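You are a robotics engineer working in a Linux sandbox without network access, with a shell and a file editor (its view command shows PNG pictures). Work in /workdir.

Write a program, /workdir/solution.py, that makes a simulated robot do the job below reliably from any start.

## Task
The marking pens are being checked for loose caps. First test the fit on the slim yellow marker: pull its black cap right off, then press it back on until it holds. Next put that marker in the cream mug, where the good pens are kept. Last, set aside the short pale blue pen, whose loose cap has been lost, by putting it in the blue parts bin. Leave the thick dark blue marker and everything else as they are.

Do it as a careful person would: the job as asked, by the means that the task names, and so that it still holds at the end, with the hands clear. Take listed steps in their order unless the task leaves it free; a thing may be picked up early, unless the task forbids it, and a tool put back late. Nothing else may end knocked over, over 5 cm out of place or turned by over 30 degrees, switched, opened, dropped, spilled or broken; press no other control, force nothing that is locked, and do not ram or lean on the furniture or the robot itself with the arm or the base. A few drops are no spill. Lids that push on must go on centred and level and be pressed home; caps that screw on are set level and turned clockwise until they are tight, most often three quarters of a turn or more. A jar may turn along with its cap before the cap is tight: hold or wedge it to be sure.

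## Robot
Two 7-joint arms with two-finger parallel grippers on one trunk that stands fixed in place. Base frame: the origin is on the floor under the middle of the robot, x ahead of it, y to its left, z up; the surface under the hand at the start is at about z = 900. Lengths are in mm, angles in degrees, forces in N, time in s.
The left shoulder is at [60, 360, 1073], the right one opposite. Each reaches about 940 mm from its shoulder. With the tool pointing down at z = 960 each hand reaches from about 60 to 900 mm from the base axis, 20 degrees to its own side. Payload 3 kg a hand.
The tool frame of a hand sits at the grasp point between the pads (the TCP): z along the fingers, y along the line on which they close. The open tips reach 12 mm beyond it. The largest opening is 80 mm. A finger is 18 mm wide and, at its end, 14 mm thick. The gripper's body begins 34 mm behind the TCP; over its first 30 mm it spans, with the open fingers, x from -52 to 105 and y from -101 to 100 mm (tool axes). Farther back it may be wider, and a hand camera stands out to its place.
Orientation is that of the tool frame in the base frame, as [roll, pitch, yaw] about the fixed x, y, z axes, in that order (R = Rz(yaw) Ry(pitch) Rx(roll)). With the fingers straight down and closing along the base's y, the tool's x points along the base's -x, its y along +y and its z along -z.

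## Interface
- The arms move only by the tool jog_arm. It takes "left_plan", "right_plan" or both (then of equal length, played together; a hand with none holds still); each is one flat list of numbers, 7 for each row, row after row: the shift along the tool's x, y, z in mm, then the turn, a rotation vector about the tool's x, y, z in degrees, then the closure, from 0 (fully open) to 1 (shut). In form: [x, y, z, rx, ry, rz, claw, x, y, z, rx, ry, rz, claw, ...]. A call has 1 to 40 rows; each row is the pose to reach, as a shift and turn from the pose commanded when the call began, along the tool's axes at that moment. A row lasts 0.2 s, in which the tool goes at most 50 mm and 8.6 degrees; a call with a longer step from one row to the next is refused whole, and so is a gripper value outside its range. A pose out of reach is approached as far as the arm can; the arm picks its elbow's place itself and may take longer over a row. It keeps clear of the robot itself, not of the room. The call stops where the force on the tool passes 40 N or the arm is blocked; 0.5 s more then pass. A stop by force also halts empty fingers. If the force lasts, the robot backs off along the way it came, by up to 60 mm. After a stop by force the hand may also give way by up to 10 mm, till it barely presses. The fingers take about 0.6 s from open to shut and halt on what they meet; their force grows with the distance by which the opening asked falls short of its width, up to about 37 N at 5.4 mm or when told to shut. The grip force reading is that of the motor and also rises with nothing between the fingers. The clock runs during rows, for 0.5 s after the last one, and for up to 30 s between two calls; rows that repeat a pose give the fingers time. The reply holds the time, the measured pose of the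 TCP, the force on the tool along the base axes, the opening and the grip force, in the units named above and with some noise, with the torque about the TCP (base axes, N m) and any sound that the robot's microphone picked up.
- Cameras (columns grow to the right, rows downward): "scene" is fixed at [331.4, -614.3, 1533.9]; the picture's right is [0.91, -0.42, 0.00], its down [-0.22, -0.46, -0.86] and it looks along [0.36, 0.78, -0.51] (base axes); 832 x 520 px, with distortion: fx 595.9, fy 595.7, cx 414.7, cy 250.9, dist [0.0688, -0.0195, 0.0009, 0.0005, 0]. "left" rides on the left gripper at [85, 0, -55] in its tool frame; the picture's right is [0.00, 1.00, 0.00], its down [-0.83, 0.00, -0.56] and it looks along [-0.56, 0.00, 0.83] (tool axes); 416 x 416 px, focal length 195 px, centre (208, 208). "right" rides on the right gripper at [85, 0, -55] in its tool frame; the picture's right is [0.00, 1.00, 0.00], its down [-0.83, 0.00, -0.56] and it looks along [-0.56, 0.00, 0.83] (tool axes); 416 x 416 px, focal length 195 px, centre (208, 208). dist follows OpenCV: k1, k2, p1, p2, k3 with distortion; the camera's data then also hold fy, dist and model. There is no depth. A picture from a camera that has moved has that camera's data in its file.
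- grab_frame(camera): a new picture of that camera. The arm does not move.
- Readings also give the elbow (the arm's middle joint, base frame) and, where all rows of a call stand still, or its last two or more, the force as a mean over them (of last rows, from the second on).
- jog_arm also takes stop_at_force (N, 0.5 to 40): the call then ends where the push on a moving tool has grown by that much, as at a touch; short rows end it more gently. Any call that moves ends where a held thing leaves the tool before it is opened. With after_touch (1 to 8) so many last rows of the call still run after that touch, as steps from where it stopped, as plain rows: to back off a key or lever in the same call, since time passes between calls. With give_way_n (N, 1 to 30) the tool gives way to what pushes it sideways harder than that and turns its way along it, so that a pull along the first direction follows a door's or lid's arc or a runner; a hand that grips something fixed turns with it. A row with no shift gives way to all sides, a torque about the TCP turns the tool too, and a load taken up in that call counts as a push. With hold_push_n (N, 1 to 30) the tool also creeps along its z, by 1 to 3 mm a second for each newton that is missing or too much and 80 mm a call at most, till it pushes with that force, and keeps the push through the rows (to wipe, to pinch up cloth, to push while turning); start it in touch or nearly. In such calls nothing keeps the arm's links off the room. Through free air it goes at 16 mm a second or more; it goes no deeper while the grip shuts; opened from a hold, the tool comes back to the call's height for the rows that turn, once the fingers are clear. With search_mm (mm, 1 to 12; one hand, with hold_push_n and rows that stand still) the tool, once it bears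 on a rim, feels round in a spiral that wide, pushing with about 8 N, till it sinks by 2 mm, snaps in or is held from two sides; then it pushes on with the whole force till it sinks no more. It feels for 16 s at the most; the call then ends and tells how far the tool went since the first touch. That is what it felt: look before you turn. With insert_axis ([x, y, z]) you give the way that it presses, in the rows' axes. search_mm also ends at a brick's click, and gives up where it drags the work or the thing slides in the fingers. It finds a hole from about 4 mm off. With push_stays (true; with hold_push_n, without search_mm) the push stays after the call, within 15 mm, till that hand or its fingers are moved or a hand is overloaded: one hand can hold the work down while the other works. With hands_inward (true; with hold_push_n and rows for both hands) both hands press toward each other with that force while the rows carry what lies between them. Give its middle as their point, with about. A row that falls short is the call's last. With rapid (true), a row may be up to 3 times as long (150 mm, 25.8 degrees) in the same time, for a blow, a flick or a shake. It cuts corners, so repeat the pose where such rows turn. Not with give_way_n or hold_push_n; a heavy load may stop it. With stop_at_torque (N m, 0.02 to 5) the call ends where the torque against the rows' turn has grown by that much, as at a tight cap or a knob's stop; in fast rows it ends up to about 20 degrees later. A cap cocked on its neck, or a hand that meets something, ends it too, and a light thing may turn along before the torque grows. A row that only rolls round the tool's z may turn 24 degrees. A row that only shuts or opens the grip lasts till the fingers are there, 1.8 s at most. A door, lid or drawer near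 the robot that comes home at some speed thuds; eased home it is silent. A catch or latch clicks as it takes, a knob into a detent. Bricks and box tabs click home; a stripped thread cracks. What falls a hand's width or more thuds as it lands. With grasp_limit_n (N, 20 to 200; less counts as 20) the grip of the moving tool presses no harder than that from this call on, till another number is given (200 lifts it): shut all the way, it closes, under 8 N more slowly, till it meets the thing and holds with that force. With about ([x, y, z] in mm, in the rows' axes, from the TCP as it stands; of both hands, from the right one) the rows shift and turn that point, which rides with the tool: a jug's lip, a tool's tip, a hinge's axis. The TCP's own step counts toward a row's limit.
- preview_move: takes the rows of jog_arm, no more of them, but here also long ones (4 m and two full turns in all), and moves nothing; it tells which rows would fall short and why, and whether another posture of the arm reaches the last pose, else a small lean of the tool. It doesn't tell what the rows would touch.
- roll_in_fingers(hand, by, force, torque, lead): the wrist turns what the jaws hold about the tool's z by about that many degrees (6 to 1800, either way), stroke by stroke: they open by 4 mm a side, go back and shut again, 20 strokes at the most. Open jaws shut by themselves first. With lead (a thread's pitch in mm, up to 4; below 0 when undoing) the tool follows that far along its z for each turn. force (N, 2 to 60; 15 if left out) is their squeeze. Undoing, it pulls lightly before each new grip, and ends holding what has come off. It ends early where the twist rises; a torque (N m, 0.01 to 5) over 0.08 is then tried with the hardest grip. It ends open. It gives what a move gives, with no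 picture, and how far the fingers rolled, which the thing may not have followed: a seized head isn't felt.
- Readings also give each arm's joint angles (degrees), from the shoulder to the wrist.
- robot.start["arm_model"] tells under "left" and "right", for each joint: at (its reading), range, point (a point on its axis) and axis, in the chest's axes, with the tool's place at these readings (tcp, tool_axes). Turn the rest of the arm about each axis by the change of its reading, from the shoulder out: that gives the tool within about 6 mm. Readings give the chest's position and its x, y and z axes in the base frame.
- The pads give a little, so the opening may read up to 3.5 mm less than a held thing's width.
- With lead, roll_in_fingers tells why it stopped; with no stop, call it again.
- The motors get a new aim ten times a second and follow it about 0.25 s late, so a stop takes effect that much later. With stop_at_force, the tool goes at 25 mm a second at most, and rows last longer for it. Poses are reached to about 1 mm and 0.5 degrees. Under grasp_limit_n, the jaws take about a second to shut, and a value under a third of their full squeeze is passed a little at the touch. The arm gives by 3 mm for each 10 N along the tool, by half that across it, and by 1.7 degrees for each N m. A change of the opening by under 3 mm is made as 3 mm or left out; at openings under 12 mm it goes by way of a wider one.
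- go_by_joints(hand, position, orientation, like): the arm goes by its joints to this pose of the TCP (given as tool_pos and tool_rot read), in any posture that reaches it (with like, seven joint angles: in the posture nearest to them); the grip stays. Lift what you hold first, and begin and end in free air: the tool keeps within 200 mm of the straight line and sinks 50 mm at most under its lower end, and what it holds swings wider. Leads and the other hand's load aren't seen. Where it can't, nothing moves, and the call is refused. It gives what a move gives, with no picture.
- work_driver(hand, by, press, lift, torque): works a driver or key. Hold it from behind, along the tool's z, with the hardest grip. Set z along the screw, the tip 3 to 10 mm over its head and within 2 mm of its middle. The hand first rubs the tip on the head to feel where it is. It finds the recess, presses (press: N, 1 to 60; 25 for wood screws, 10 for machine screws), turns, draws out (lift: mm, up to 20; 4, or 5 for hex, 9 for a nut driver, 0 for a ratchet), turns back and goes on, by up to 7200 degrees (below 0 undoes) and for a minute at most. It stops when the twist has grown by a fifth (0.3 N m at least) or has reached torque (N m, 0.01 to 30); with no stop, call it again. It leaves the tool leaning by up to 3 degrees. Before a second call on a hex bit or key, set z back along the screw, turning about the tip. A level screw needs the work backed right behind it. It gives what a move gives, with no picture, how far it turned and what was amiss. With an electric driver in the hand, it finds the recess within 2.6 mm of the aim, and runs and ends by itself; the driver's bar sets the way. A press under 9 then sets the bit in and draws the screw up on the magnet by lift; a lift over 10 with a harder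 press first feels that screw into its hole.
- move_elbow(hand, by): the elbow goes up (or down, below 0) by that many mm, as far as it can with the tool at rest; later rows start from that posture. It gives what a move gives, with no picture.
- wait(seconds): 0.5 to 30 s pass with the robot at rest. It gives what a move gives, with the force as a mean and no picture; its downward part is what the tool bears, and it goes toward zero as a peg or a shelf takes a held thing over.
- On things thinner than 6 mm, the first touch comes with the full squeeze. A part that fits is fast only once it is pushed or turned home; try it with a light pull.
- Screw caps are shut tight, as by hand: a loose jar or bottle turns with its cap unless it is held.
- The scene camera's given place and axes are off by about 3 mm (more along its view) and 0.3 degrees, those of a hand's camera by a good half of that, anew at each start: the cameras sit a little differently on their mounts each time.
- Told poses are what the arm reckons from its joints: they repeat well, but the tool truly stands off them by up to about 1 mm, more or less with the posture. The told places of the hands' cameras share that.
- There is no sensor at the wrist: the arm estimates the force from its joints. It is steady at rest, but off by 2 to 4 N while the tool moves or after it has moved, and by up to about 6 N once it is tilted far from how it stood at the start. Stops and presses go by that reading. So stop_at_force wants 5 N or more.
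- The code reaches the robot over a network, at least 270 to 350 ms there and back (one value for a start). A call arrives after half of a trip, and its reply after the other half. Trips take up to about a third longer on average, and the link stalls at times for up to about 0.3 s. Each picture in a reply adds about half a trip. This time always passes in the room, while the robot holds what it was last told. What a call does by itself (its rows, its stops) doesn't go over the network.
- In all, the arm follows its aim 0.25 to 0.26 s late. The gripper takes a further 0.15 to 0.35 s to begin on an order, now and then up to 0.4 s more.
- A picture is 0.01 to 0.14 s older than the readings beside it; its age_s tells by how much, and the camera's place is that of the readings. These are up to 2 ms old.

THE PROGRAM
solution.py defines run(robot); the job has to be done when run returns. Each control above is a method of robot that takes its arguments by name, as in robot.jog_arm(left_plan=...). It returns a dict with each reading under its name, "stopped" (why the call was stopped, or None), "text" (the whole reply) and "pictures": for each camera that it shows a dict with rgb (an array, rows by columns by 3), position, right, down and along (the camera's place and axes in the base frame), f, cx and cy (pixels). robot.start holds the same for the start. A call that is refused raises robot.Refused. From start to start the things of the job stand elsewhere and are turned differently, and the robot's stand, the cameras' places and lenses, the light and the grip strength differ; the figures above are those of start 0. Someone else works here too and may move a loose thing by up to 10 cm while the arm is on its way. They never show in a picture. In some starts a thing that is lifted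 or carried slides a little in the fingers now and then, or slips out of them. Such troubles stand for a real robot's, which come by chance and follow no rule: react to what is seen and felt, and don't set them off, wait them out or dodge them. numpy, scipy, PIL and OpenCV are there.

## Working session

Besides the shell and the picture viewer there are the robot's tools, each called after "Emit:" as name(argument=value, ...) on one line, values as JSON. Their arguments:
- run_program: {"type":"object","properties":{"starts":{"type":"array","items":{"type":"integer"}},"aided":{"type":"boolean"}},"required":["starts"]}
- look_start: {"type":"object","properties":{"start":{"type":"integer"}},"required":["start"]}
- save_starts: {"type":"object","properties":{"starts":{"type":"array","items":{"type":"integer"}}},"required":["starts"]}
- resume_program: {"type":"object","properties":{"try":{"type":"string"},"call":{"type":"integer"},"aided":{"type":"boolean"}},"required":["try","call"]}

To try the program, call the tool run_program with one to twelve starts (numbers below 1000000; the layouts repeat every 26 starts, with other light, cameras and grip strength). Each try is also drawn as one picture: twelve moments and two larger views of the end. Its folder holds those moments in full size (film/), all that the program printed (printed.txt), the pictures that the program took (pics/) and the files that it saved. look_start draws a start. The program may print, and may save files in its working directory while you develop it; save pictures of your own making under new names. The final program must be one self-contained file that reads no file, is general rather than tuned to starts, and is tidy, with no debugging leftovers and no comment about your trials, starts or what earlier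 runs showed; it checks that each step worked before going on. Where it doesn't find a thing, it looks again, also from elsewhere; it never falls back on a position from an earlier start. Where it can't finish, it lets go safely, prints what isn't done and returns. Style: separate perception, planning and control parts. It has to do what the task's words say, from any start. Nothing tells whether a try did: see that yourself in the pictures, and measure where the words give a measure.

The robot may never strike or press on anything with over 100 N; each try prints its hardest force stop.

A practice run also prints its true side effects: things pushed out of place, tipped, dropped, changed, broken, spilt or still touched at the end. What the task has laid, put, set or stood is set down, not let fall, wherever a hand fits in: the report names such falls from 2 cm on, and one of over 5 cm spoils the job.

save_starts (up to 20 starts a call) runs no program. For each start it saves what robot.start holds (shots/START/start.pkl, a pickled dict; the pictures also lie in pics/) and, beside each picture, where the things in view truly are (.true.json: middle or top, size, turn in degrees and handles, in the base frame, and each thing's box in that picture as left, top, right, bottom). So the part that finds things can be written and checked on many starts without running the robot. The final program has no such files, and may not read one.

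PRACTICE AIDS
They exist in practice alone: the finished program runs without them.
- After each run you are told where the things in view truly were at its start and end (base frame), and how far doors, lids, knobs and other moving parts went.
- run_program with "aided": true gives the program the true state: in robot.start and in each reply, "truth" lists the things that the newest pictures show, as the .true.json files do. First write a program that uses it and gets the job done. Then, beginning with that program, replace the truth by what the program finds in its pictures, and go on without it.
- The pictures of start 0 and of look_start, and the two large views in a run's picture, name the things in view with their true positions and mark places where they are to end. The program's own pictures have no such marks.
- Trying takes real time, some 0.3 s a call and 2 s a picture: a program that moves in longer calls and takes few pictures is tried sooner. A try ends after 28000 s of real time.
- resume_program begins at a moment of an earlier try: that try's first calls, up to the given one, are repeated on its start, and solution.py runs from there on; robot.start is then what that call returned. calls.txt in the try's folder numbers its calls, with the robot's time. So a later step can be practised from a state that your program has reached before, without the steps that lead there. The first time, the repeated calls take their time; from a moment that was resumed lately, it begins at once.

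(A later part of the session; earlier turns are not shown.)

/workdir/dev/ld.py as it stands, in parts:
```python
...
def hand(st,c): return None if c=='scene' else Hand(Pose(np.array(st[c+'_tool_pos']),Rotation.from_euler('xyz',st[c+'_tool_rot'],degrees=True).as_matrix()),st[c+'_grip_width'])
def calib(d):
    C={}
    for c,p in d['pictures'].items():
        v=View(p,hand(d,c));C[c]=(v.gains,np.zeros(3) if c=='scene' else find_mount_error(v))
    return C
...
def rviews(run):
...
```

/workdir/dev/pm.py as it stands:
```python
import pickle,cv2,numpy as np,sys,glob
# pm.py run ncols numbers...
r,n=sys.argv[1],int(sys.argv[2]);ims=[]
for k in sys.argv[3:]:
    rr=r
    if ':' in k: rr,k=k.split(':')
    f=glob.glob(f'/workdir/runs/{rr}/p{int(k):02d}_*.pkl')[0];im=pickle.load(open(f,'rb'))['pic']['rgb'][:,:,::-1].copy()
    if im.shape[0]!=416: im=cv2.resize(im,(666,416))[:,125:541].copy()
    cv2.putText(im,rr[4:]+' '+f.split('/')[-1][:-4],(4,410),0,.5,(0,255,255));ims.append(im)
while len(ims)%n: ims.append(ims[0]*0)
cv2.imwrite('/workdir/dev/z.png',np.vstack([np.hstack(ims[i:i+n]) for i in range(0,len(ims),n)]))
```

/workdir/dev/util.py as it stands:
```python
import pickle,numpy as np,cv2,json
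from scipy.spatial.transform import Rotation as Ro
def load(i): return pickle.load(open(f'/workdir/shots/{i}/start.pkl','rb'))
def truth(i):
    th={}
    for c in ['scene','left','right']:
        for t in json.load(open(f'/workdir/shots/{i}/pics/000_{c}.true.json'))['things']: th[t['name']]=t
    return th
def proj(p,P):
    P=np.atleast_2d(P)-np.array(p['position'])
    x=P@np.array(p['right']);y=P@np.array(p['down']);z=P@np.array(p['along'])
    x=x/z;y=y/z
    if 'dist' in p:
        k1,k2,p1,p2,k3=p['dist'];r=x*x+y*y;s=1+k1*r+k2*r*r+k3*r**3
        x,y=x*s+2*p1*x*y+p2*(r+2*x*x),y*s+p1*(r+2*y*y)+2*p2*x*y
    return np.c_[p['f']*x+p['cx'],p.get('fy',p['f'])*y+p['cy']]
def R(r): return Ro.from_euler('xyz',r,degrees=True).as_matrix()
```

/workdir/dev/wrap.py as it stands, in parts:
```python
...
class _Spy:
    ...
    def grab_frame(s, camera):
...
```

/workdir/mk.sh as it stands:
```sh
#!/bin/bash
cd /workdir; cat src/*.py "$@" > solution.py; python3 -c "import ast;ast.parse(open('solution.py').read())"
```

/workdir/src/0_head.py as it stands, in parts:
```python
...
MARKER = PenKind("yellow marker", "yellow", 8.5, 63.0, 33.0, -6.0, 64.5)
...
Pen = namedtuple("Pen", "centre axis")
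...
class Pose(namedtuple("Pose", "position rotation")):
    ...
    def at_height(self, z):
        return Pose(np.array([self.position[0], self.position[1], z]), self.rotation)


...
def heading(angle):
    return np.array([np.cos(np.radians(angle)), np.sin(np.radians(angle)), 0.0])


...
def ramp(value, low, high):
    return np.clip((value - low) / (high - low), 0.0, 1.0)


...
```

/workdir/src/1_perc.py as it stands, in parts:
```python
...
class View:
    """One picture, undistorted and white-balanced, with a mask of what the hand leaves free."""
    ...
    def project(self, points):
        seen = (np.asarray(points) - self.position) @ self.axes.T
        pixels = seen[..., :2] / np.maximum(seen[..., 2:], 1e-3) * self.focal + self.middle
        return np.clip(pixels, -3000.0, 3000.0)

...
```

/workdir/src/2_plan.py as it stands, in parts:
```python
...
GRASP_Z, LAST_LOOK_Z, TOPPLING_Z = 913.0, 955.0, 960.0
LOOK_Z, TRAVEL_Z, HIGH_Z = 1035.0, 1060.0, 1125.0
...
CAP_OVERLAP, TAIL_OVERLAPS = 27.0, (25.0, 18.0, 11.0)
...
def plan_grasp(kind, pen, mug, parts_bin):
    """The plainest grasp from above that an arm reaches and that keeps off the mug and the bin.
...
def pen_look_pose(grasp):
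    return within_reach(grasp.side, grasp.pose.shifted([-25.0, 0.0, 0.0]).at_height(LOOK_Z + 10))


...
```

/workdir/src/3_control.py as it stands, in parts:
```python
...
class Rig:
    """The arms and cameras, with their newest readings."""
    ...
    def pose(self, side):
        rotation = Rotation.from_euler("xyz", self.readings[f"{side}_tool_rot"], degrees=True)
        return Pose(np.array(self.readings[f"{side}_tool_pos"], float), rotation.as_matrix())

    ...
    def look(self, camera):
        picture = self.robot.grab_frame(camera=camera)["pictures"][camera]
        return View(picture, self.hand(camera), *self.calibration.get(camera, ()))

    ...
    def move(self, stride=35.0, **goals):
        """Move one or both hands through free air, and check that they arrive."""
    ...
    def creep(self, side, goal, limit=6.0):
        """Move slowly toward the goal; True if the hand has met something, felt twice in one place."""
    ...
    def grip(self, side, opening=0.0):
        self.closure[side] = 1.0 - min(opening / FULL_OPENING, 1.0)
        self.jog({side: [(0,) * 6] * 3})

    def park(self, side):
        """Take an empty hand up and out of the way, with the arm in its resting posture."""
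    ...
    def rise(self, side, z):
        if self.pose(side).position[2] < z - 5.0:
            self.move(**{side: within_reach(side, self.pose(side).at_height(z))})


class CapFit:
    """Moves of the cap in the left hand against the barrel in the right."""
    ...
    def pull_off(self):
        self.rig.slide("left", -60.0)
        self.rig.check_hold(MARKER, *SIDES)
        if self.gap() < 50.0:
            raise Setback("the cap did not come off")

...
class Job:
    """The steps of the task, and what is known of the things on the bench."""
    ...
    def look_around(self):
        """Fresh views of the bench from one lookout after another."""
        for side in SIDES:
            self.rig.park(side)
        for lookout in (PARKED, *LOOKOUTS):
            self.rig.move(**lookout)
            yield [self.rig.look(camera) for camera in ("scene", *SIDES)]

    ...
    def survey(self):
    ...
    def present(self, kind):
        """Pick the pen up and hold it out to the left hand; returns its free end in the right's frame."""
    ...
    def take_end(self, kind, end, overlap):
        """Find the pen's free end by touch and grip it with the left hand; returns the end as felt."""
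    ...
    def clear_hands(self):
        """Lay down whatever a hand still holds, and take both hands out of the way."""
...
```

View /workdir/dev/z.png

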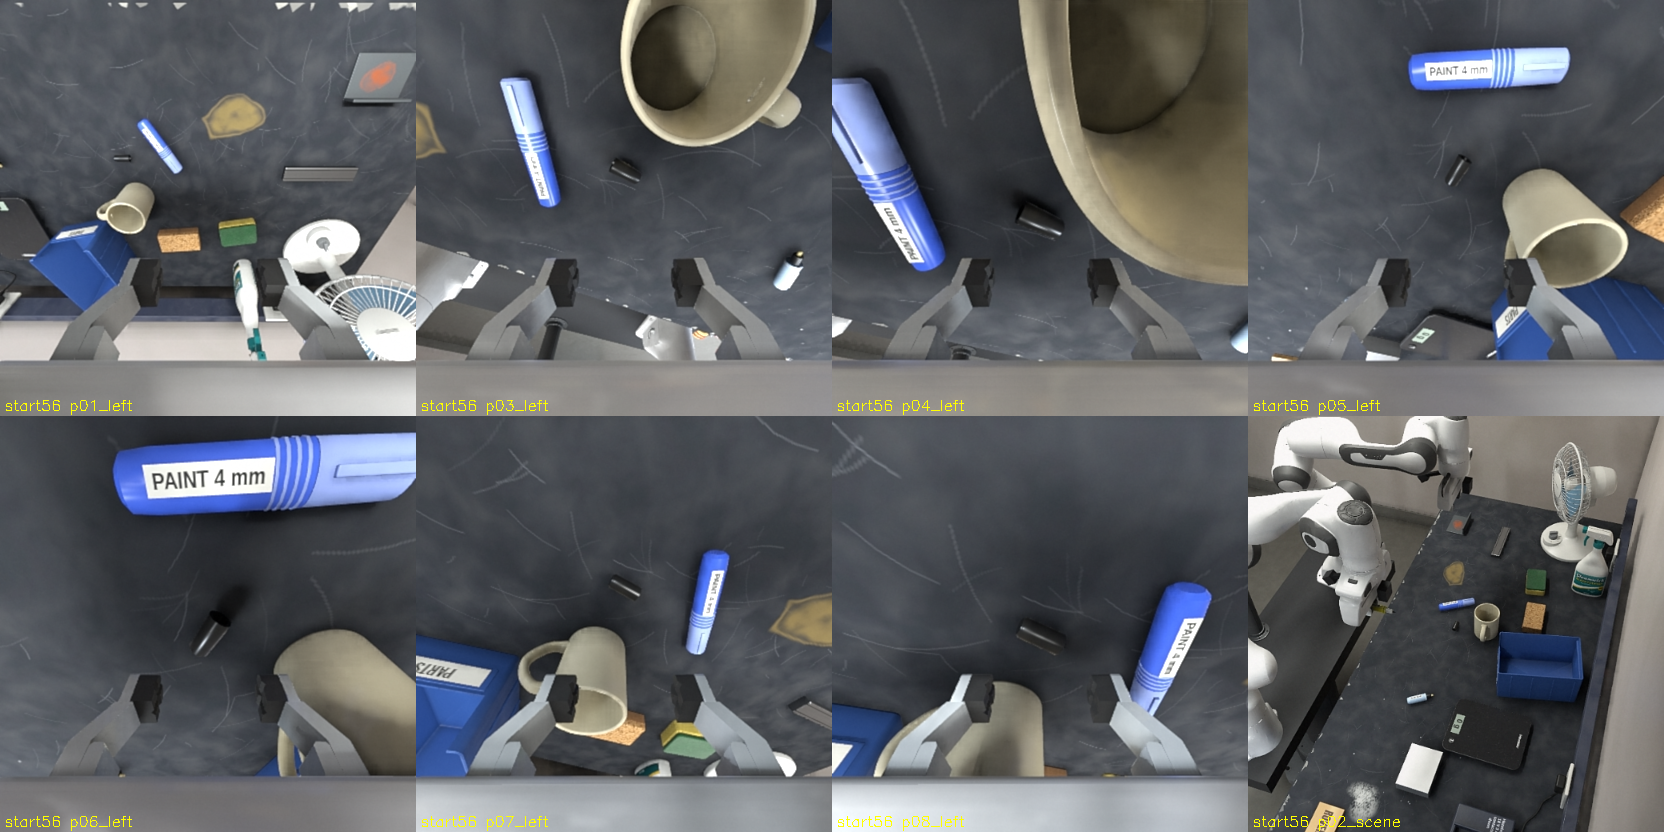

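```bash
cd /workdir && cat > dev/t20.py <<'EOF'
exec(open('/workdir/dev/ld.py').read())
import pickle
st=pickle.load(open('runs/014_start56/start.pkl','rb'));C=calib(st)
ims=[]
c=np.array([545,114,908.5])
for f in sorted(glob.glob('runs/015_start56/p0*.pkl')):
    d=pickle.load(open(f,'rb'));cam=f.split('_')[-1][:-4]
    v=View(d['pic'],hand(d['state'],cam),*C[cam])
    p=v.project(c);r=int(60*v.focal[0]/np.linalg.norm(c-v.position))+4
    rgb=v.rgb
    from scipy.ndimage import median_filter
    L=np.log(rgb+8)
    k=2*int(r*.8)+1
    bg=np.log(cv2.medianBlur(np.clip(rgb,0,255).astype(np.uint8),k).astype(np.float32)+8)
    D=L-bg
    dark=-D[...,2]; warm=D[...,0]-D[...,2]
    def crop(im):
        im=cv2.getRectSubPix(im.astype(np.float32),(2*r,2*r),tuple(map(float,p)));im=cv2.resize(im,(200,200),interpolation=cv2.INTER_NEAREST)
        return np.clip(im if im.ndim==3 else np.dstack([im]*3),0,255).astype(np.uint8)
    ims.append(np.vstack([crop(rgb[...,::-1]*2.5),crop(128+dark*200),crop(128+warm*800),crop(255*np.maximum(ramp(dark,.15,.4),ramp(warm,.03,.09)))]))
cv2.imwrite('dev/z.png',np.hstack(ims))
EOF
python3 dev/t20.py
```

```text
(no output)
```

View /workdir/dev/z.png

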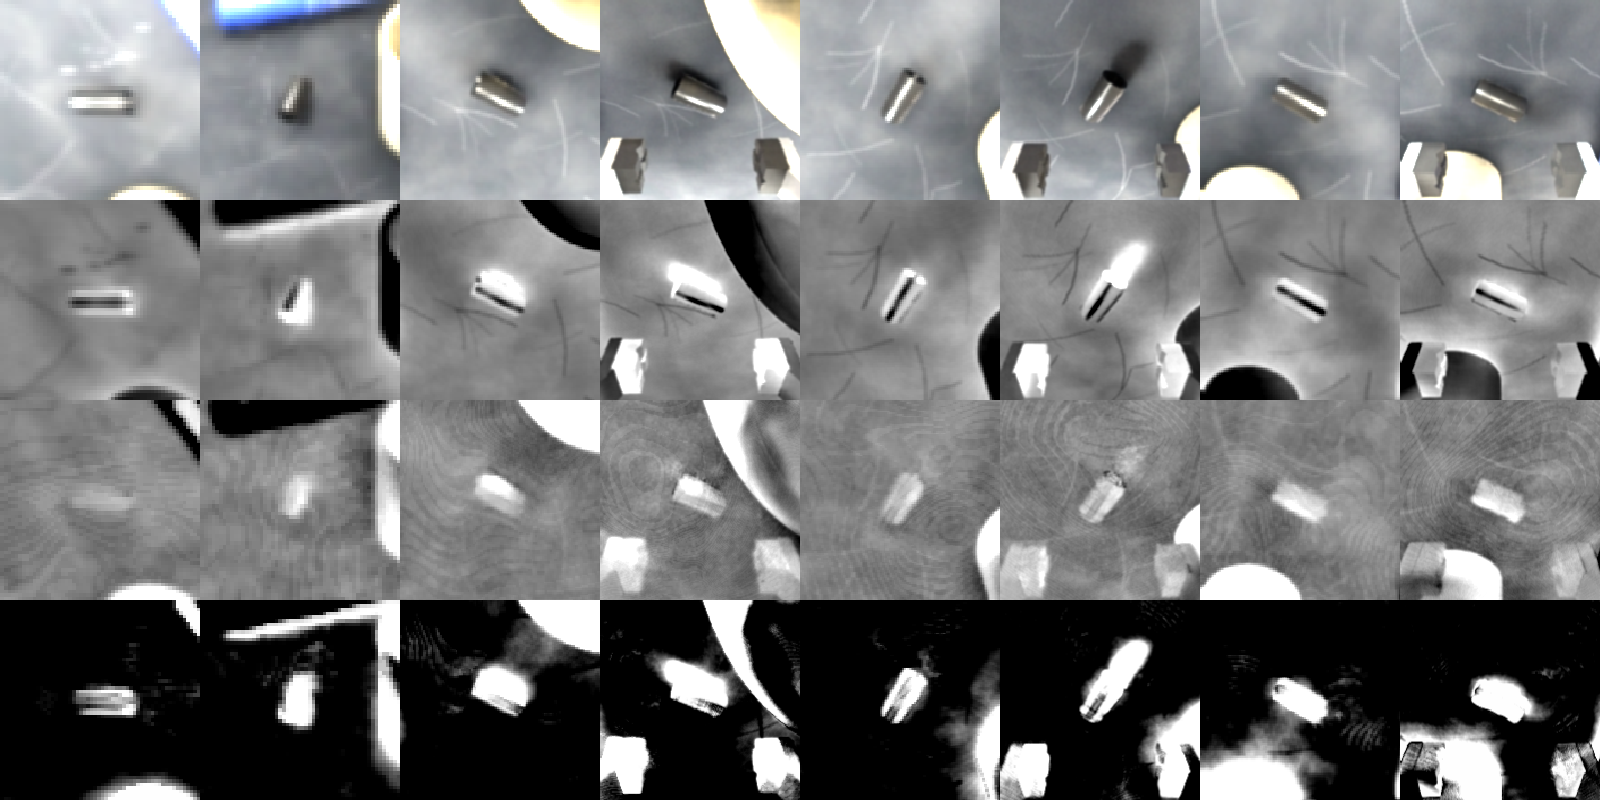

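```bash
cd /workdir && cat > dev/x5.py <<'EOF'
def _run(robot):
    job = Job(Rig(robot)); rig = job.rig; job.survey()
    end = job.take_end(MARKER, job.present(MARKER), CAP_OVERLAP)
    robot.grab_frame('left')
    fit = CapFit(rig, rig.pose('left')); fit.pull_off()
    robot.grab_frame('left'); robot.grab_frame('right')
    rig.grip('left', 45)
    job.clear_hands()
    T = {}
    for i, views in enumerate(job.look_around()):
        if i == 1: break
    for c in ('scene', 'right'):
        T.update({t['name']: t for t in robot.r.grab_frame(camera=c)['truth']})
    rig.park('left')
    for name in ('bullet marker cap', 'bullet marker'):
        t = T.get(name); print(t)
        if not t: continue
        for flip in (1, -1):
            kind = MARKER._replace(grip=0.0)
            g = plan_grasp(kind, Pen(np.array(t['centre']), heading(t['yaw']) * flip), job.mug, job.bin)
            if g is None or g.side != 'right': continue
            rig.grip('right', 45)
            rig.rise('right', LOOK_Z); rig.move(right=pen_look_pose(g)); rig.look('right')
            rig.move(right=g.pose.at_height(LOOK_Z)); rig.creep('right', g.pose.at_height(LAST_LOOK_Z), 8); rig.look('right')
            rig.rise('right', LOOK_Z)
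EOF
./mk.sh dev/wrap.py dev/x5.py
```

```text
(no output)
```

Emit:
run_program(starts=[1,2,3,5,6,9,12,14], aided=true)

```text
start 1: the program ran to its end; ended at 150 s after 77 calls; force stops 0; side effects: none; picture: runs/020_start1/film.png
truly, at the start (base frame, mm): bullet marker middle [610.0, 18.0, 908.0], turned -90.0 degrees; mug middle [517.0, 141.0, 947.0], turned -175.0 degrees; flux pen middle [532.0, -129.0, 910.0], turned -67.0 degrees; parts bin middle [839.0, 43.0, 962.0], turned -68.0 degrees; kitchen scale tare button middle [664.0, -235.0, 919.0], slid to -0.0 (shut 0.0, open 2.0); aluminium block middle [610.0, -340.0, 915.0], turned -90.0 degrees; kitchen scale middle [750.0, -180.0, 909.0], turned -90.0 degrees; paint marker middle [517.0, 249.0, 912.0], turned -91.0 degrees; bullet marker cap middle [642.0, 33.0, 908.0], turned -134.0 degrees; paint marker cap middle [555.0, 273.0, 912.0], turned -136.0 degrees
truly, at the end (base frame, mm): bullet marker middle [483.0, -45.0, 908.0], turned -65.0 degrees; mug middle [517.0, 141.0, 947.0], turned -175.0 degrees; flux pen middle [532.0, -129.0, 910.0], turned -67.0 degrees; parts bin middle [839.0, 43.0, 962.0], turned -68.0 degrees; bullet marker cap middle [544.0, 38.0, 908.0], turned -18.0 degrees; kitchen scale tare button middle [664.0, -235.0, 919.0], slid to -0.0 (shut 0.0, open 2.0); paint marker middle [517.0, 249.0, 912.0], turned -91.0 degrees; kitchen scale middle [750.0, -180.0, 909.0], turned -90.0 degrees; aluminium block middle [610.0, -340.0, 915.0], turned -90.0 degrees; paint marker cap middle [555.0, 273.0, 912.0], turned -136.0 degrees
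truly, parts that move: kitchen scale tare button slides from 0 (shut) to 2 (open) mm: -0 at the start, -0 to -0 on the way, -0 at the end; spray bottle trigger turns from 0 (shut) to 20 (open) degrees: -0 at the start, -0 to -0 on the way, -0 at the end
{'name': 'bullet marker cap', 'centre': [544.0, 38.0, 908.0], 'size': [17.0, 17.0, 32.0], 'yaw': -18.0, 'tilt': 90, 'foot_top_z': [897.0, 920.0]}
{'name': 'bullet marker', 'centre': [483.0, -45.0, 908.0], 'size': [17.0, 19.0, 87.0], 'yaw': -65.0, 'tilt': 90, 'foot_top_z': [900.0, 917.0]}
time 150.1 pics 20

start 2: the program ran to its end; ended at 154 s after 78 calls; force stops 0; side effects: none; picture: runs/020_start2/film.png
truly, at the start (base frame, mm): bullet marker middle [610.0, 18.0, 908.0], turned -90.0 degrees; mug middle [539.0, 137.0, 947.0], turned 172.0 degrees; flux pen middle [532.0, -129.0, 910.0], turned -67.0 degrees; parts bin middle [817.0, 103.0, 962.0], turned -97.0 degrees; spray bottle trigger middle [883.0, 460.0, 1125.0], turned to -0.0 degrees (shut 0.0, open 20.0); paint marker cap middle [555.0, 273.0, 912.0], turned -136.0 degrees; paint marker middle [517.0, 249.0, 912.0], turned -91.0 degrees; aluminium block middle [610.0, -340.0, 915.0], turned -90.0 degrees; kitchen scale tare button middle [664.0, -235.0, 919.0], slid to -0.0 (shut 0.0, open 2.0); sanding block middle [780.0, 270.0, 915.0], turned -85.0 degrees
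truly, at the end (base frame, mm): bullet marker middle [517.0, -47.0, 908.0], turned 120.0 degrees; mug middle [539.0, 137.0, 947.0], turned 172.0 degrees; flux pen middle [532.0, -129.0, 910.0], turned -67.0 degrees; parts bin middle [817.0, 103.0, 962.0], turned -97.0 degrees; bullet marker cap middle [501.0, 25.0, 908.0], turned 166.0 degrees; kitchen scale tare button middle [664.0, -235.0, 919.0], slid to -0.0 (shut 0.0, open 2.0); kitchen scale middle [750.0, -180.0, 909.0], turned -90.0 degrees; paint marker middle [517.0, 249.0, 912.0], turned -91.0 degrees; aluminium block middle [610.0, -340.0, 915.0], turned -90.0 degrees; paint marker cap middle [555.0, 273.0, 912.0], turned -136.0 degrees; sanding block middle [780.0, 270.0, 915.0], turned -85.0 degrees
truly, parts that move: spray bottle trigger turns from 0 (shut) to 20 (open) degrees: -0 at the start, -0 to -0 on the way, -0 at the end; kitchen scale tare button slides from 0 (shut) to 2 (open) mm: -0 at the start, -0 to -0 on the way, -0 at the end
{'name': 'bullet marker cap', 'centre': [501.0, 25.0, 908.0], 'size': [17.0, 17.0, 32.0], 'yaw': 166.0, 'tilt': 90, 'foot_top_z': [897.0, 920.0]}
{'name': 'bullet marker', 'centre': [517.0, -47.0, 908.0], 'size': [17.0, 19.0, 87.0], 'yaw': 120.0, 'tilt': 90, 'foot_top_z': [896.0, 921.0]}
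time 154.0 pics 20

start 3: the program ran to its end; ended at 158 s after 77 calls; force stops 0; side effects: none; picture: runs/020_start3/film.png
truly, at the start (base frame, mm): bullet marker middle [610.0, -32.0, 908.0], turned -90.0 degrees; mug middle [677.0, 200.0, 947.0], turned 98.0 degrees; flux pen middle [532.0, -179.0, 910.0], turned -67.0 degrees; parts bin middle [850.0, 20.0, 962.0], turned -90.0 degrees; paint marker middle [517.0, 199.0, 912.0], turned -91.0 degrees; paint marker cap middle [555.0, 223.0, 912.0], turned -136.0 degrees; kitchen scale tare button middle [664.0, -285.0, 919.0], slid to -0.0 (shut 0.0, open 2.0)
truly, at the end (base frame, mm): bullet marker middle [507.0, -35.0, 908.0], turned -66.0 degrees; mug middle [677.0, 200.0, 947.0], turned 98.0 degrees; flux pen middle [532.0, -179.0, 910.0], turned -67.0 degrees; parts bin middle [850.0, 20.0, 962.0], turned -90.0 degrees; bullet marker cap middle [550.0, 115.0, 908.0], turned 0.0 degrees; paint marker middle [517.0, 199.0, 912.0], turned -91.0 degrees; paint marker cap middle [555.0, 223.0, 912.0], turned -136.0 degrees; kitchen scale tare button middle [664.0, -285.0, 919.0], slid to -0.0 (shut 0.0, open 2.0); kitchen scale middle [750.0, -230.0, 909.0], turned -90.0 degrees; aluminium block middle [610.0, -390.0, 915.0], turned -90.0 degrees; sanding block middle [780.0, 220.0, 915.0], turned -85.0 degrees; spray bottle trigger middle [883.0, 410.0, 1125.0], turned to -0.0 degrees (shut 0.0, open 20.0); guide rail middle [580.0, 550.0, 907.0], turned -90.0 degrees; sponge middle [750.0, 380.0, 916.0]; desk fan vanes middle [787.0, 614.0, 1165.0], turned to 0.0 degrees (shut 0.0, open 180.0)
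truly, parts that move: kitchen scale tare button slides from 0 (shut) to 2 (open) mm: -0 at the start, -0 to -0 on the way, -0 at the end; spray bottle trigger turns from 0 (shut) to 20 (open) degrees: -0 at the start, -0 to -0 on the way, -0 at the end; desk fan vanes turns from 0 (shut) to 180 (open) degrees: 0 at the start, 0 to 0 on the way, 0 at the end
{'name': 'bullet marker cap', 'centre': [550.0, 115.0, 908.0], 'size': [17.0, 17.0, 32.0], 'yaw': 0.0, 'tilt': 90, 'foot_top_z': [900.0, 917.0]}
{'name': 'bullet marker', 'centre': [507.0, -35.0, 908.0], 'size': [17.0, 19.0, 87.0], 'yaw': -66.0, 'tilt': 90, 'foot_top_z': [900.0, 917.0]}
time 157.8 pics 20

start 5: the program crashed; ended at 94 s after 49 calls; force stops 0; side effects: none; picture: runs/020_start5/film.png
truly, at the start (base frame, mm): bullet marker middle [610.0, 68.0, 908.0], turned -90.0 degrees; mug middle [646.0, 186.0, 947.0], turned 82.0 degrees; flux pen middle [532.0, -79.0, 910.0], turned -67.0 degrees; parts bin middle [852.0, 80.0, 962.0], turned -97.0 degrees; paint marker cap middle [555.0, 323.0, 912.0], turned -136.0 degrees; paint marker middle [517.0, 299.0, 912.0], turned -91.0 degrees; spray bottle trigger middle [883.0, 510.0, 1125.0], turned to -0.0 degrees (shut 0.0, open 20.0); sanding block middle [780.0, 320.0, 915.0], turned -85.0 degrees; aluminium block middle [610.0, -290.0, 915.0], turned -90.0 degrees; sponge middle [750.0, 480.0, 916.0]; kitchen scale tare button middle [664.0, -185.0, 919.0], slid to -0.0 (shut 0.0, open 2.0); desk fan vanes middle [787.0, 714.0, 1165.0], turned to 0.0 degrees (shut 0.0, open 180.0); bullet marker cap middle [642.0, 83.0, 908.0], turned -134.0 degrees; spray bottle middle [920.0, 510.0, 1035.0], turned 0.0 degrees
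truly, at the end (base frame, mm): bullet marker middle [478.0, 85.0, 908.0], turned -66.0 degrees; mug middle [646.0, 186.0, 947.0], turned 82.0 degrees; flux pen middle [532.0, -79.0, 910.0], turned -67.0 degrees; parts bin middle [852.0, 80.0, 962.0], turned -97.0 degrees; bullet marker cap middle [543.0, 220.0, 908.0], turned 0.0 degrees; paint marker middle [517.0, 299.0, 912.0], turned -91.0 degrees; paint marker cap middle [555.0, 323.0, 912.0], turned -136.0 degrees; sanding block middle [780.0, 320.0, 915.0], turned -85.0 degrees; sponge middle [750.0, 480.0, 916.0]; kitchen scale middle [750.0, -130.0, 909.0], turned -90.0 degrees; spray bottle trigger middle [883.0, 510.0, 1125.0], turned to -0.0 degrees (shut 0.0, open 20.0)
truly, parts that move: spray bottle trigger turns from 0 (shut) to 20 (open) degrees: -0 at the start, -0 to -0 on the way, -0 at the end; kitchen scale tare button slides from 0 (shut) to 2 (open) mm: -0 at the start, -0 to -0 on the way, -0 at the end; desk fan vanes turns from 0 (shut) to 180 (open) degrees: 0 at the start, 0 to 0 on the way, 0 at the end
{'name': 'bullet marker cap', 'centre': [543.0, 220.0, 908.0], 'size': [17.0, 17.0, 32.0], 'yaw': 0.0, 'tilt': 90, 'foot_top_z': [900.0, 917.0]}
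Traceback (most recent call last):
  File "solution.py", line 1461, in run
    _run(spy)
    ~~~~^^^^^
  File "solution.py", line 1486, in _run
    rig.rise('right', LOOK_Z); rig.move(right=pen_look_pose(g)); rig.look('right')
                               ~~~~~~~~^^^^^^^^^^^^^^^^^^^^^^^^
  File "solution.py", line 944, in move
    raise Setback(f"the {side} hand did not reach its place")
<run_path>.Setback: the right hand did not reach its place

start 6: the program ran to its end; ended at 127 s after 61 calls; force stops 0; side effects: none; picture: runs/020_start6/film.png
truly, at the start (base frame, mm): bullet marker middle [610.0, 18.0, 908.0], turned -90.0 degrees; mug middle [568.0, 135.0, 947.0], turned -26.0 degrees; flux pen middle [532.0, -129.0, 910.0], turned -67.0 degrees; parts bin middle [834.0, 67.0, 962.0], turned -84.0 degrees; paint marker middle [517.0, 249.0, 912.0], turned -91.0 degrees; paint marker cap middle [555.0, 273.0, 912.0], turned -136.0 degrees; kitchen scale tare button middle [664.0, -235.0, 919.0], slid to -0.0 (shut 0.0, open 2.0); aluminium block middle [610.0, -340.0, 915.0], turned -90.0 degrees; sanding block middle [780.0, 270.0, 915.0], turned -85.0 degrees; bullet marker cap middle [642.0, 33.0, 908.0], turned -134.0 degrees
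truly, at the end (base frame, mm): bullet marker middle [503.0, -44.0, 908.0], turned -60.0 degrees; mug middle [568.0, 135.0, 947.0], turned -26.0 degrees; flux pen middle [532.0, -129.0, 910.0], turned -67.0 degrees; parts bin middle [834.0, 67.0, 962.0], turned -84.0 degrees; bullet marker cap middle [536.0, 49.0, 908.0], turned -25.0 degrees; kitchen scale tare button middle [664.0, -235.0, 919.0], slid to -0.0 (shut 0.0, open 2.0); kitchen scale middle [750.0, -180.0, 909.0], turned -90.0 degrees; paint marker middle [517.0, 249.0, 912.0], turned -91.0 degrees; aluminium block middle [610.0, -340.0, 915.0], turned -90.0 degrees; paint marker cap middle [555.0, 273.0, 912.0], turned -136.0 degrees; sanding block middle [780.0, 270.0, 915.0], turned -85.0 degrees
truly, parts that move: kitchen scale tare button slides from 0 (shut) to 2 (open) mm: -0 at the start, -0 to -0 on the way, -0 at the end; spray bottle trigger turns from 0 (shut) to 20 (open) degrees: -0 at the start, -0 to -0 on the way, -0 at the end
{'name': 'bullet marker cap', 'centre': [536.0, 49.0, 908.0], 'size': [17.0, 17.0, 32.0], 'yaw': -25.0, 'tilt': 90, 'foot_top_z': [897.0, 920.0]}
{'name': 'bullet marker', 'centre': [503.0, -44.0, 908.0], 'size': [17.0, 19.0, 87.0], 'yaw': -60.0, 'tilt': 90, 'foot_top_z': [896.0, 921.0]}
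time 127.1 pics 16

start 9: the program ran to its end; ended at 157 s after 77 calls; force stops 0; side effects: none; picture: runs/020_start9/film.png
truly, at the start (base frame, mm): bullet marker middle [660.0, -32.0, 908.0], turned -90.0 degrees; mug middle [617.0, 81.0, 947.0], turned -15.0 degrees; flux pen middle [582.0, -179.0, 910.0], turned -67.0 degrees; parts bin middle [885.0, 10.0, 962.0], turned -111.0 degrees; kitchen scale tare button middle [714.0, -285.0, 919.0], slid to -0.0 (shut 0.0, open 2.0); aluminium block middle [660.0, -390.0, 915.0], turned -90.0 degrees; kitchen scale middle [800.0, -230.0, 909.0], turned -90.0 degrees; paint marker middle [567.0, 199.0, 912.0], turned -91.0 degrees
truly, at the end (base frame, mm): bullet marker middle [541.0, -109.0, 908.0], turned -66.0 degrees; mug middle [617.0, 81.0, 947.0], turned -15.0 degrees; flux pen middle [644.0, -150.0, 910.0], turned -79.0 degrees; parts bin middle [885.0, 10.0, 962.0], turned -111.0 degrees; bullet marker cap middle [695.0, -49.0, 908.0], turned -5.0 degrees; kitchen scale tare button middle [714.0, -285.0, 919.0], slid to -0.0 (shut 0.0, open 2.0); kitchen scale middle [800.0, -230.0, 909.0], turned -90.0 degrees; aluminium block middle [660.0, -390.0, 915.0], turned -90.0 degrees; paint marker middle [567.0, 199.0, 912.0], turned -91.0 degrees; paint marker cap middle [605.0, 223.0, 912.0], turned -136.0 degrees
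truly, parts that move: kitchen scale tare button slides from 0 (shut) to 2 (open) mm: -0 at the start, -0 to -0 on the way, -0 at the end
{'name': 'bullet marker cap', 'centre': [695.0, -49.0, 908.0], 'size': [17.0, 17.0, 32.0], 'yaw': -5.0, 'tilt': 90, 'foot_top_z': [899.0, 918.0]}
{'name': 'bullet marker', 'centre': [541.0, -109.0, 908.0], 'size': [17.0, 19.0, 87.0], 'yaw': -66.0, 'tilt': 90, 'foot_top_z': [900.0, 917.0]}
time 156.9 pics 20

start 12: the program crashed; ended at 57 s after 29 calls; force stops 0; side effects: none; picture: runs/020_start12/film.png
truly, at the start (base frame, mm): bullet marker middle [660.0, 18.0, 908.0], turned -90.0 degrees; mug middle [666.0, 389.0, 947.0], turned 4.0 degrees; flux pen middle [582.0, -129.0, 910.0], turned -67.0 degrees; parts bin middle [887.0, 47.0, 962.0], turned -74.0 degrees; paint marker middle [567.0, 249.0, 912.0], turned -91.0 degrees; paint marker cap middle [605.0, 273.0, 912.0], turned -136.0 degrees; kitchen scale tare button middle [714.0, -235.0, 919.0], slid to -0.0 (shut 0.0, open 2.0); aluminium block middle [660.0, -340.0, 915.0], turned -90.0 degrees; bullet marker cap middle [692.0, 33.0, 908.0], turned -134.0 degrees; kitchen scale middle [800.0, -180.0, 909.0], turned -90.0 degrees; sponge middle [800.0, 430.0, 916.0]; guide rail middle [630.0, 600.0, 907.0], turned -90.0 degrees; spray bottle trigger middle [933.0, 460.0, 1125.0], turned to -0.0 degrees (shut 0.0, open 20.0)
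truly, at the end (base frame, mm): bullet marker middle [677.0, -94.0, 916.0], turned -50.0 degrees; mug middle [666.0, 389.0, 947.0], turned 4.0 degrees; flux pen middle [582.0, -129.0, 910.0], turned -74.0 degrees; parts bin middle [887.0, 47.0, 962.0], turned -74.0 degrees; bullet marker cap middle [602.0, 166.0, 908.0], turned 179.0 degrees; kitchen scale tare button middle [714.0, -235.0, 919.0], slid to -0.0 (shut 0.0, open 2.0); kitchen scale middle [800.0, -180.0, 909.0], turned -90.0 degrees; paint marker middle [567.0, 249.0, 912.0], turned -91.0 degrees; aluminium block middle [660.0, -340.0, 915.0], turned -90.0 degrees; paint marker cap middle [605.0, 273.0, 912.0], turned -136.0 degrees; sanding block middle [830.0, 270.0, 915.0], turned -85.0 degrees
truly, parts that move: kitchen scale tare button slides from 0 (shut) to 2 (open) mm: -0 at the start, -0 to -0 on the way, -0 at the end; spray bottle trigger turns from 0 (shut) to 20 (open) degrees: -0 at the start, -0 to -0 on the way, -0 at the end; desk fan vanes turns from 0 (shut) to 180 (open) degrees: 0 at the start, 0 to 0 on the way, 0 at the end; desk fan speed dial turns from 0 (shut) to 120 (open) degrees: 0 at the start, 0 to 0 on the way, 0 at the end
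Traceback (most recent call last):
  File "solution.py", line 1461, in run
    _run(spy)
    ~~~~^^^^^
  File "solution.py", line 1471, in _run
    job.clear_hands()
    ~~~~~~~~~~~~~~~^^
  File "solution.py", line 1446, in g
    r = f(*a, **k)
  File "solution.py", line 1371, in clear_hands
    rig.rise(side, HIGH_Z)
    ~~~~~~~~^^^^^^^^^^^^^^
  File "solution.py", line 983, in rise
    self.move(**{side: within_reach(side, self.pose(side).at_height(z))})
    ~~~~~~~~~^^^^^^^^^^^^^^^^^^^^^^^^^^^^^^^^^^^^^^^^^^^^^^^^^^^^^^^^^^^^
  File "solution.py", line 940, in move
    raise Setback(f"a move was stopped ({self.readings['stopped']})")
<run_path>.Setback: a move was stopped (stopped in row 2 (right hand): the held thing left the tool; the commanded pose is now the measured one)

start 14: the program ran to its end; ended at 153 s after 77 calls; force stops 0; side effects: none; picture: runs/020_start14/film.png
truly, at the start (base frame, mm): bullet marker middle [660.0, 18.0, 908.0], turned -90.0 degrees; mug middle [510.0, 92.0, 947.0], turned -66.0 degrees; flux pen middle [582.0, -129.0, 910.0], turned -67.0 degrees; parts bin middle [900.0, 70.0, 962.0], turned -90.0 degrees; aluminium block middle [660.0, -340.0, 915.0], turned -90.0 degrees; kitchen scale tare button middle [714.0, -235.0, 919.0], slid to -0.0 (shut 0.0, open 2.0); paint marker middle [567.0, 249.0, 912.0], turned -91.0 degrees; paint marker cap middle [605.0, 273.0, 912.0], turned -136.0 degrees
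truly, at the end (base frame, mm): bullet marker middle [651.0, -67.0, 908.0], turned -66.0 degrees; mug middle [510.0, 92.0, 947.0], turned -66.0 degrees; flux pen middle [582.0, -129.0, 910.0], turned -67.0 degrees; parts bin middle [900.0, 70.0, 962.0], turned -90.0 degrees; kitchen scale middle [800.0, -180.0, 909.0], turned -90.0 degrees; bullet marker cap middle [596.0, 168.0, 908.0], turned -180.0 degrees; paint marker middle [567.0, 249.0, 912.0], turned -91.0 degrees; paint marker cap middle [605.0, 273.0, 912.0], turned -136.0 degrees; sanding block middle [830.0, 270.0, 915.0], turned -85.0 degrees; battery charger plug middle [1026.0, -300.0, 992.0], turned -90.0 degrees
truly, parts that move: kitchen scale tare button slides from 0 (shut) to 2 (open) mm: -0 at the start, -0 to -0 on the way, -0 at the end; spray bottle trigger turns from 0 (shut) to 20 (open) degrees: -0 at the start, -0 to -0 on the way, -0 at the end
{'name': 'bullet marker cap', 'centre': [596.0, 168.0, 908.0], 'size': [17.0, 17.0, 32.0], 'yaw': -180.0, 'tilt': 90, 'foot_top_z': [899.0, 918.0]}
{'name': 'bullet marker', 'centre': [651.0, -67.0, 908.0], 'size': [17.0, 19.0, 87.0], 'yaw': -66.0, 'tilt': 90, 'foot_top_z': [900.0, 917.0]}
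time 152.7 pics 20
```

```bash
cd /workdir && grep PIC runs/020_start1/log.txt | cut -c1-100 | tr '\n' '|'; python3 dev/pm.py 020_start1 4 4 5 6 13 14 15 16 17 18 19 20 12
```

```text
2 PIC p01_left |5 PIC p02_right |9 PIC p03_right |22 PIC p04_left  marker@l[-2.6,-0.1,36.8]t46 marker@r[-21,-0.4,2.2]t46 cap@l[-1.3,-0.1,1.4]t46 cap@r|24 PIC p05_left  marker@r[-21,-0.6,2.2]t46 cap@l[-1.5,0.5,2.2]t46|25 PIC p06_right  marker@r[-21,-0.6,2.2]t46 cap@l[-1.5,0.5,2.2]t46|37 PIC p07_scene |38 PIC p08_left |39 PIC p09_right |41 PIC p10_scene |42 PIC p11_left |43 PIC p12_right |47 PIC p13_right |50 PIC p14_right |55 PIC p15_right |58 PIC p16_right |63 PIC p17_right |66 PIC p18_right |71 PIC p19_right |74 PIC p20_right |
```

View /workdir/dev/z.png

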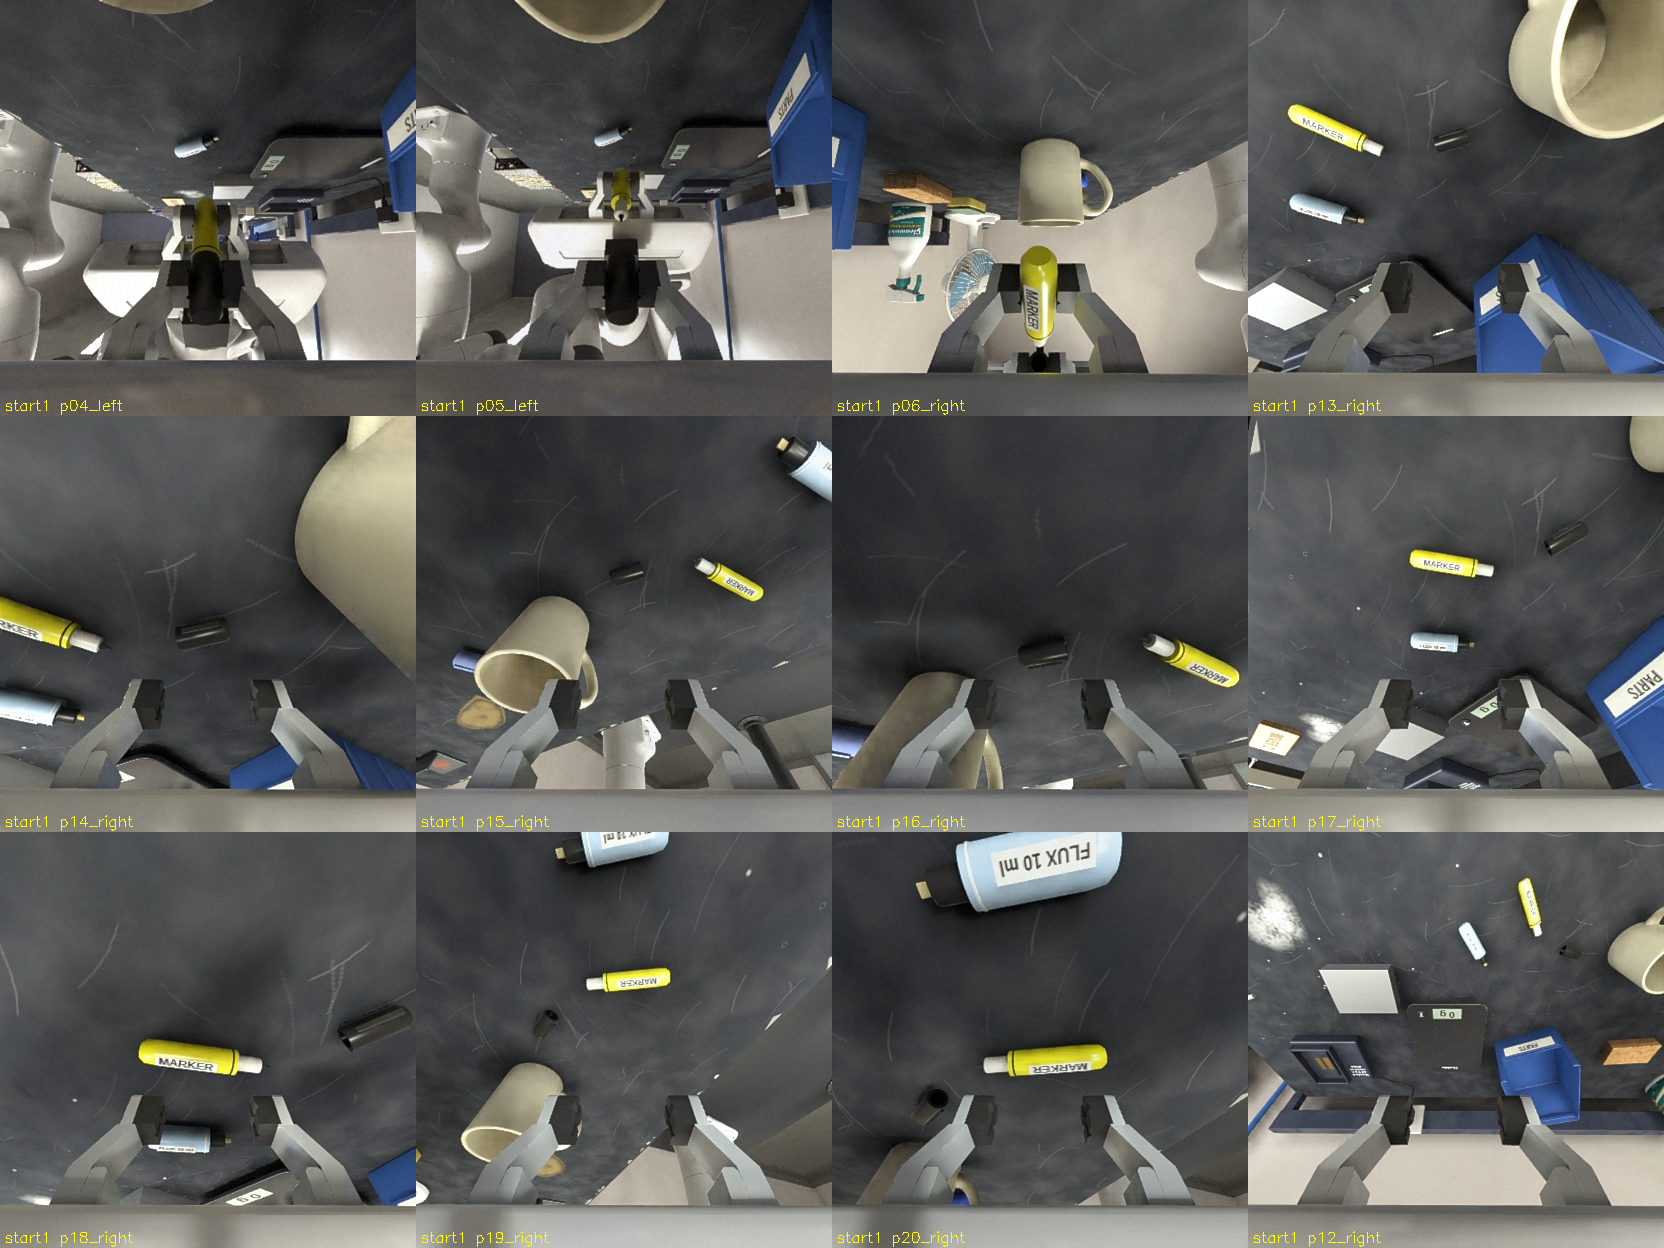

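```bash
cd /workdir && cat > dev/t21.py <<'EOF'
exec(open('/workdir/dev/ld.py').read())
CAPS={1:(544,38),2:(501,25),3:(550,115),5:(543,220),6:(536,49),9:(695,-49),14:(596,168)}
rows=[]
for s,c in CAPS.items():
    c=np.array([*c,908.5]);ims=[]
    for v in rviews(f'020_start{s}'):
        n=int(v.name[1:3])
        if n not in (7,8,11,12,13,14,15,16): continue
        p=v.project(c);r=int(50*v.focal[0]/np.linalg.norm(c-v.position))+4
        rgb=v.rgb;L=np.log(rgb+8);k=41
        bg=np.log(cv2.medianBlur(np.clip(rgb,0,255).astype(np.uint8),k).astype(np.float32)+8)
        D=L-bg;dark=-D[...,2]; warm=D[...,0]-D[...,2]
        def crop(im):
            im=cv2.getRectSubPix(im.astype(np.float32),(2*r,2*r),tuple(map(float,p)));im=cv2.resize(im,(110,110),interpolation=cv2.INTER_NEAREST)
            return np.clip(im if im.ndim==3 else np.dstack([im]*3),0,255).astype(np.uint8)
        ims.append(np.hstack([crop(rgb[...,::-1]*2.2),crop(128+warm*1000)]))
    while len(ims)<8: ims.append(ims[0]*0)
    rows.append(np.hstack(ims))
cv2.imwrite('dev/z.png',np.vstack(rows))
EOF
python3 dev/t21.py
```

```text
(no output)
```

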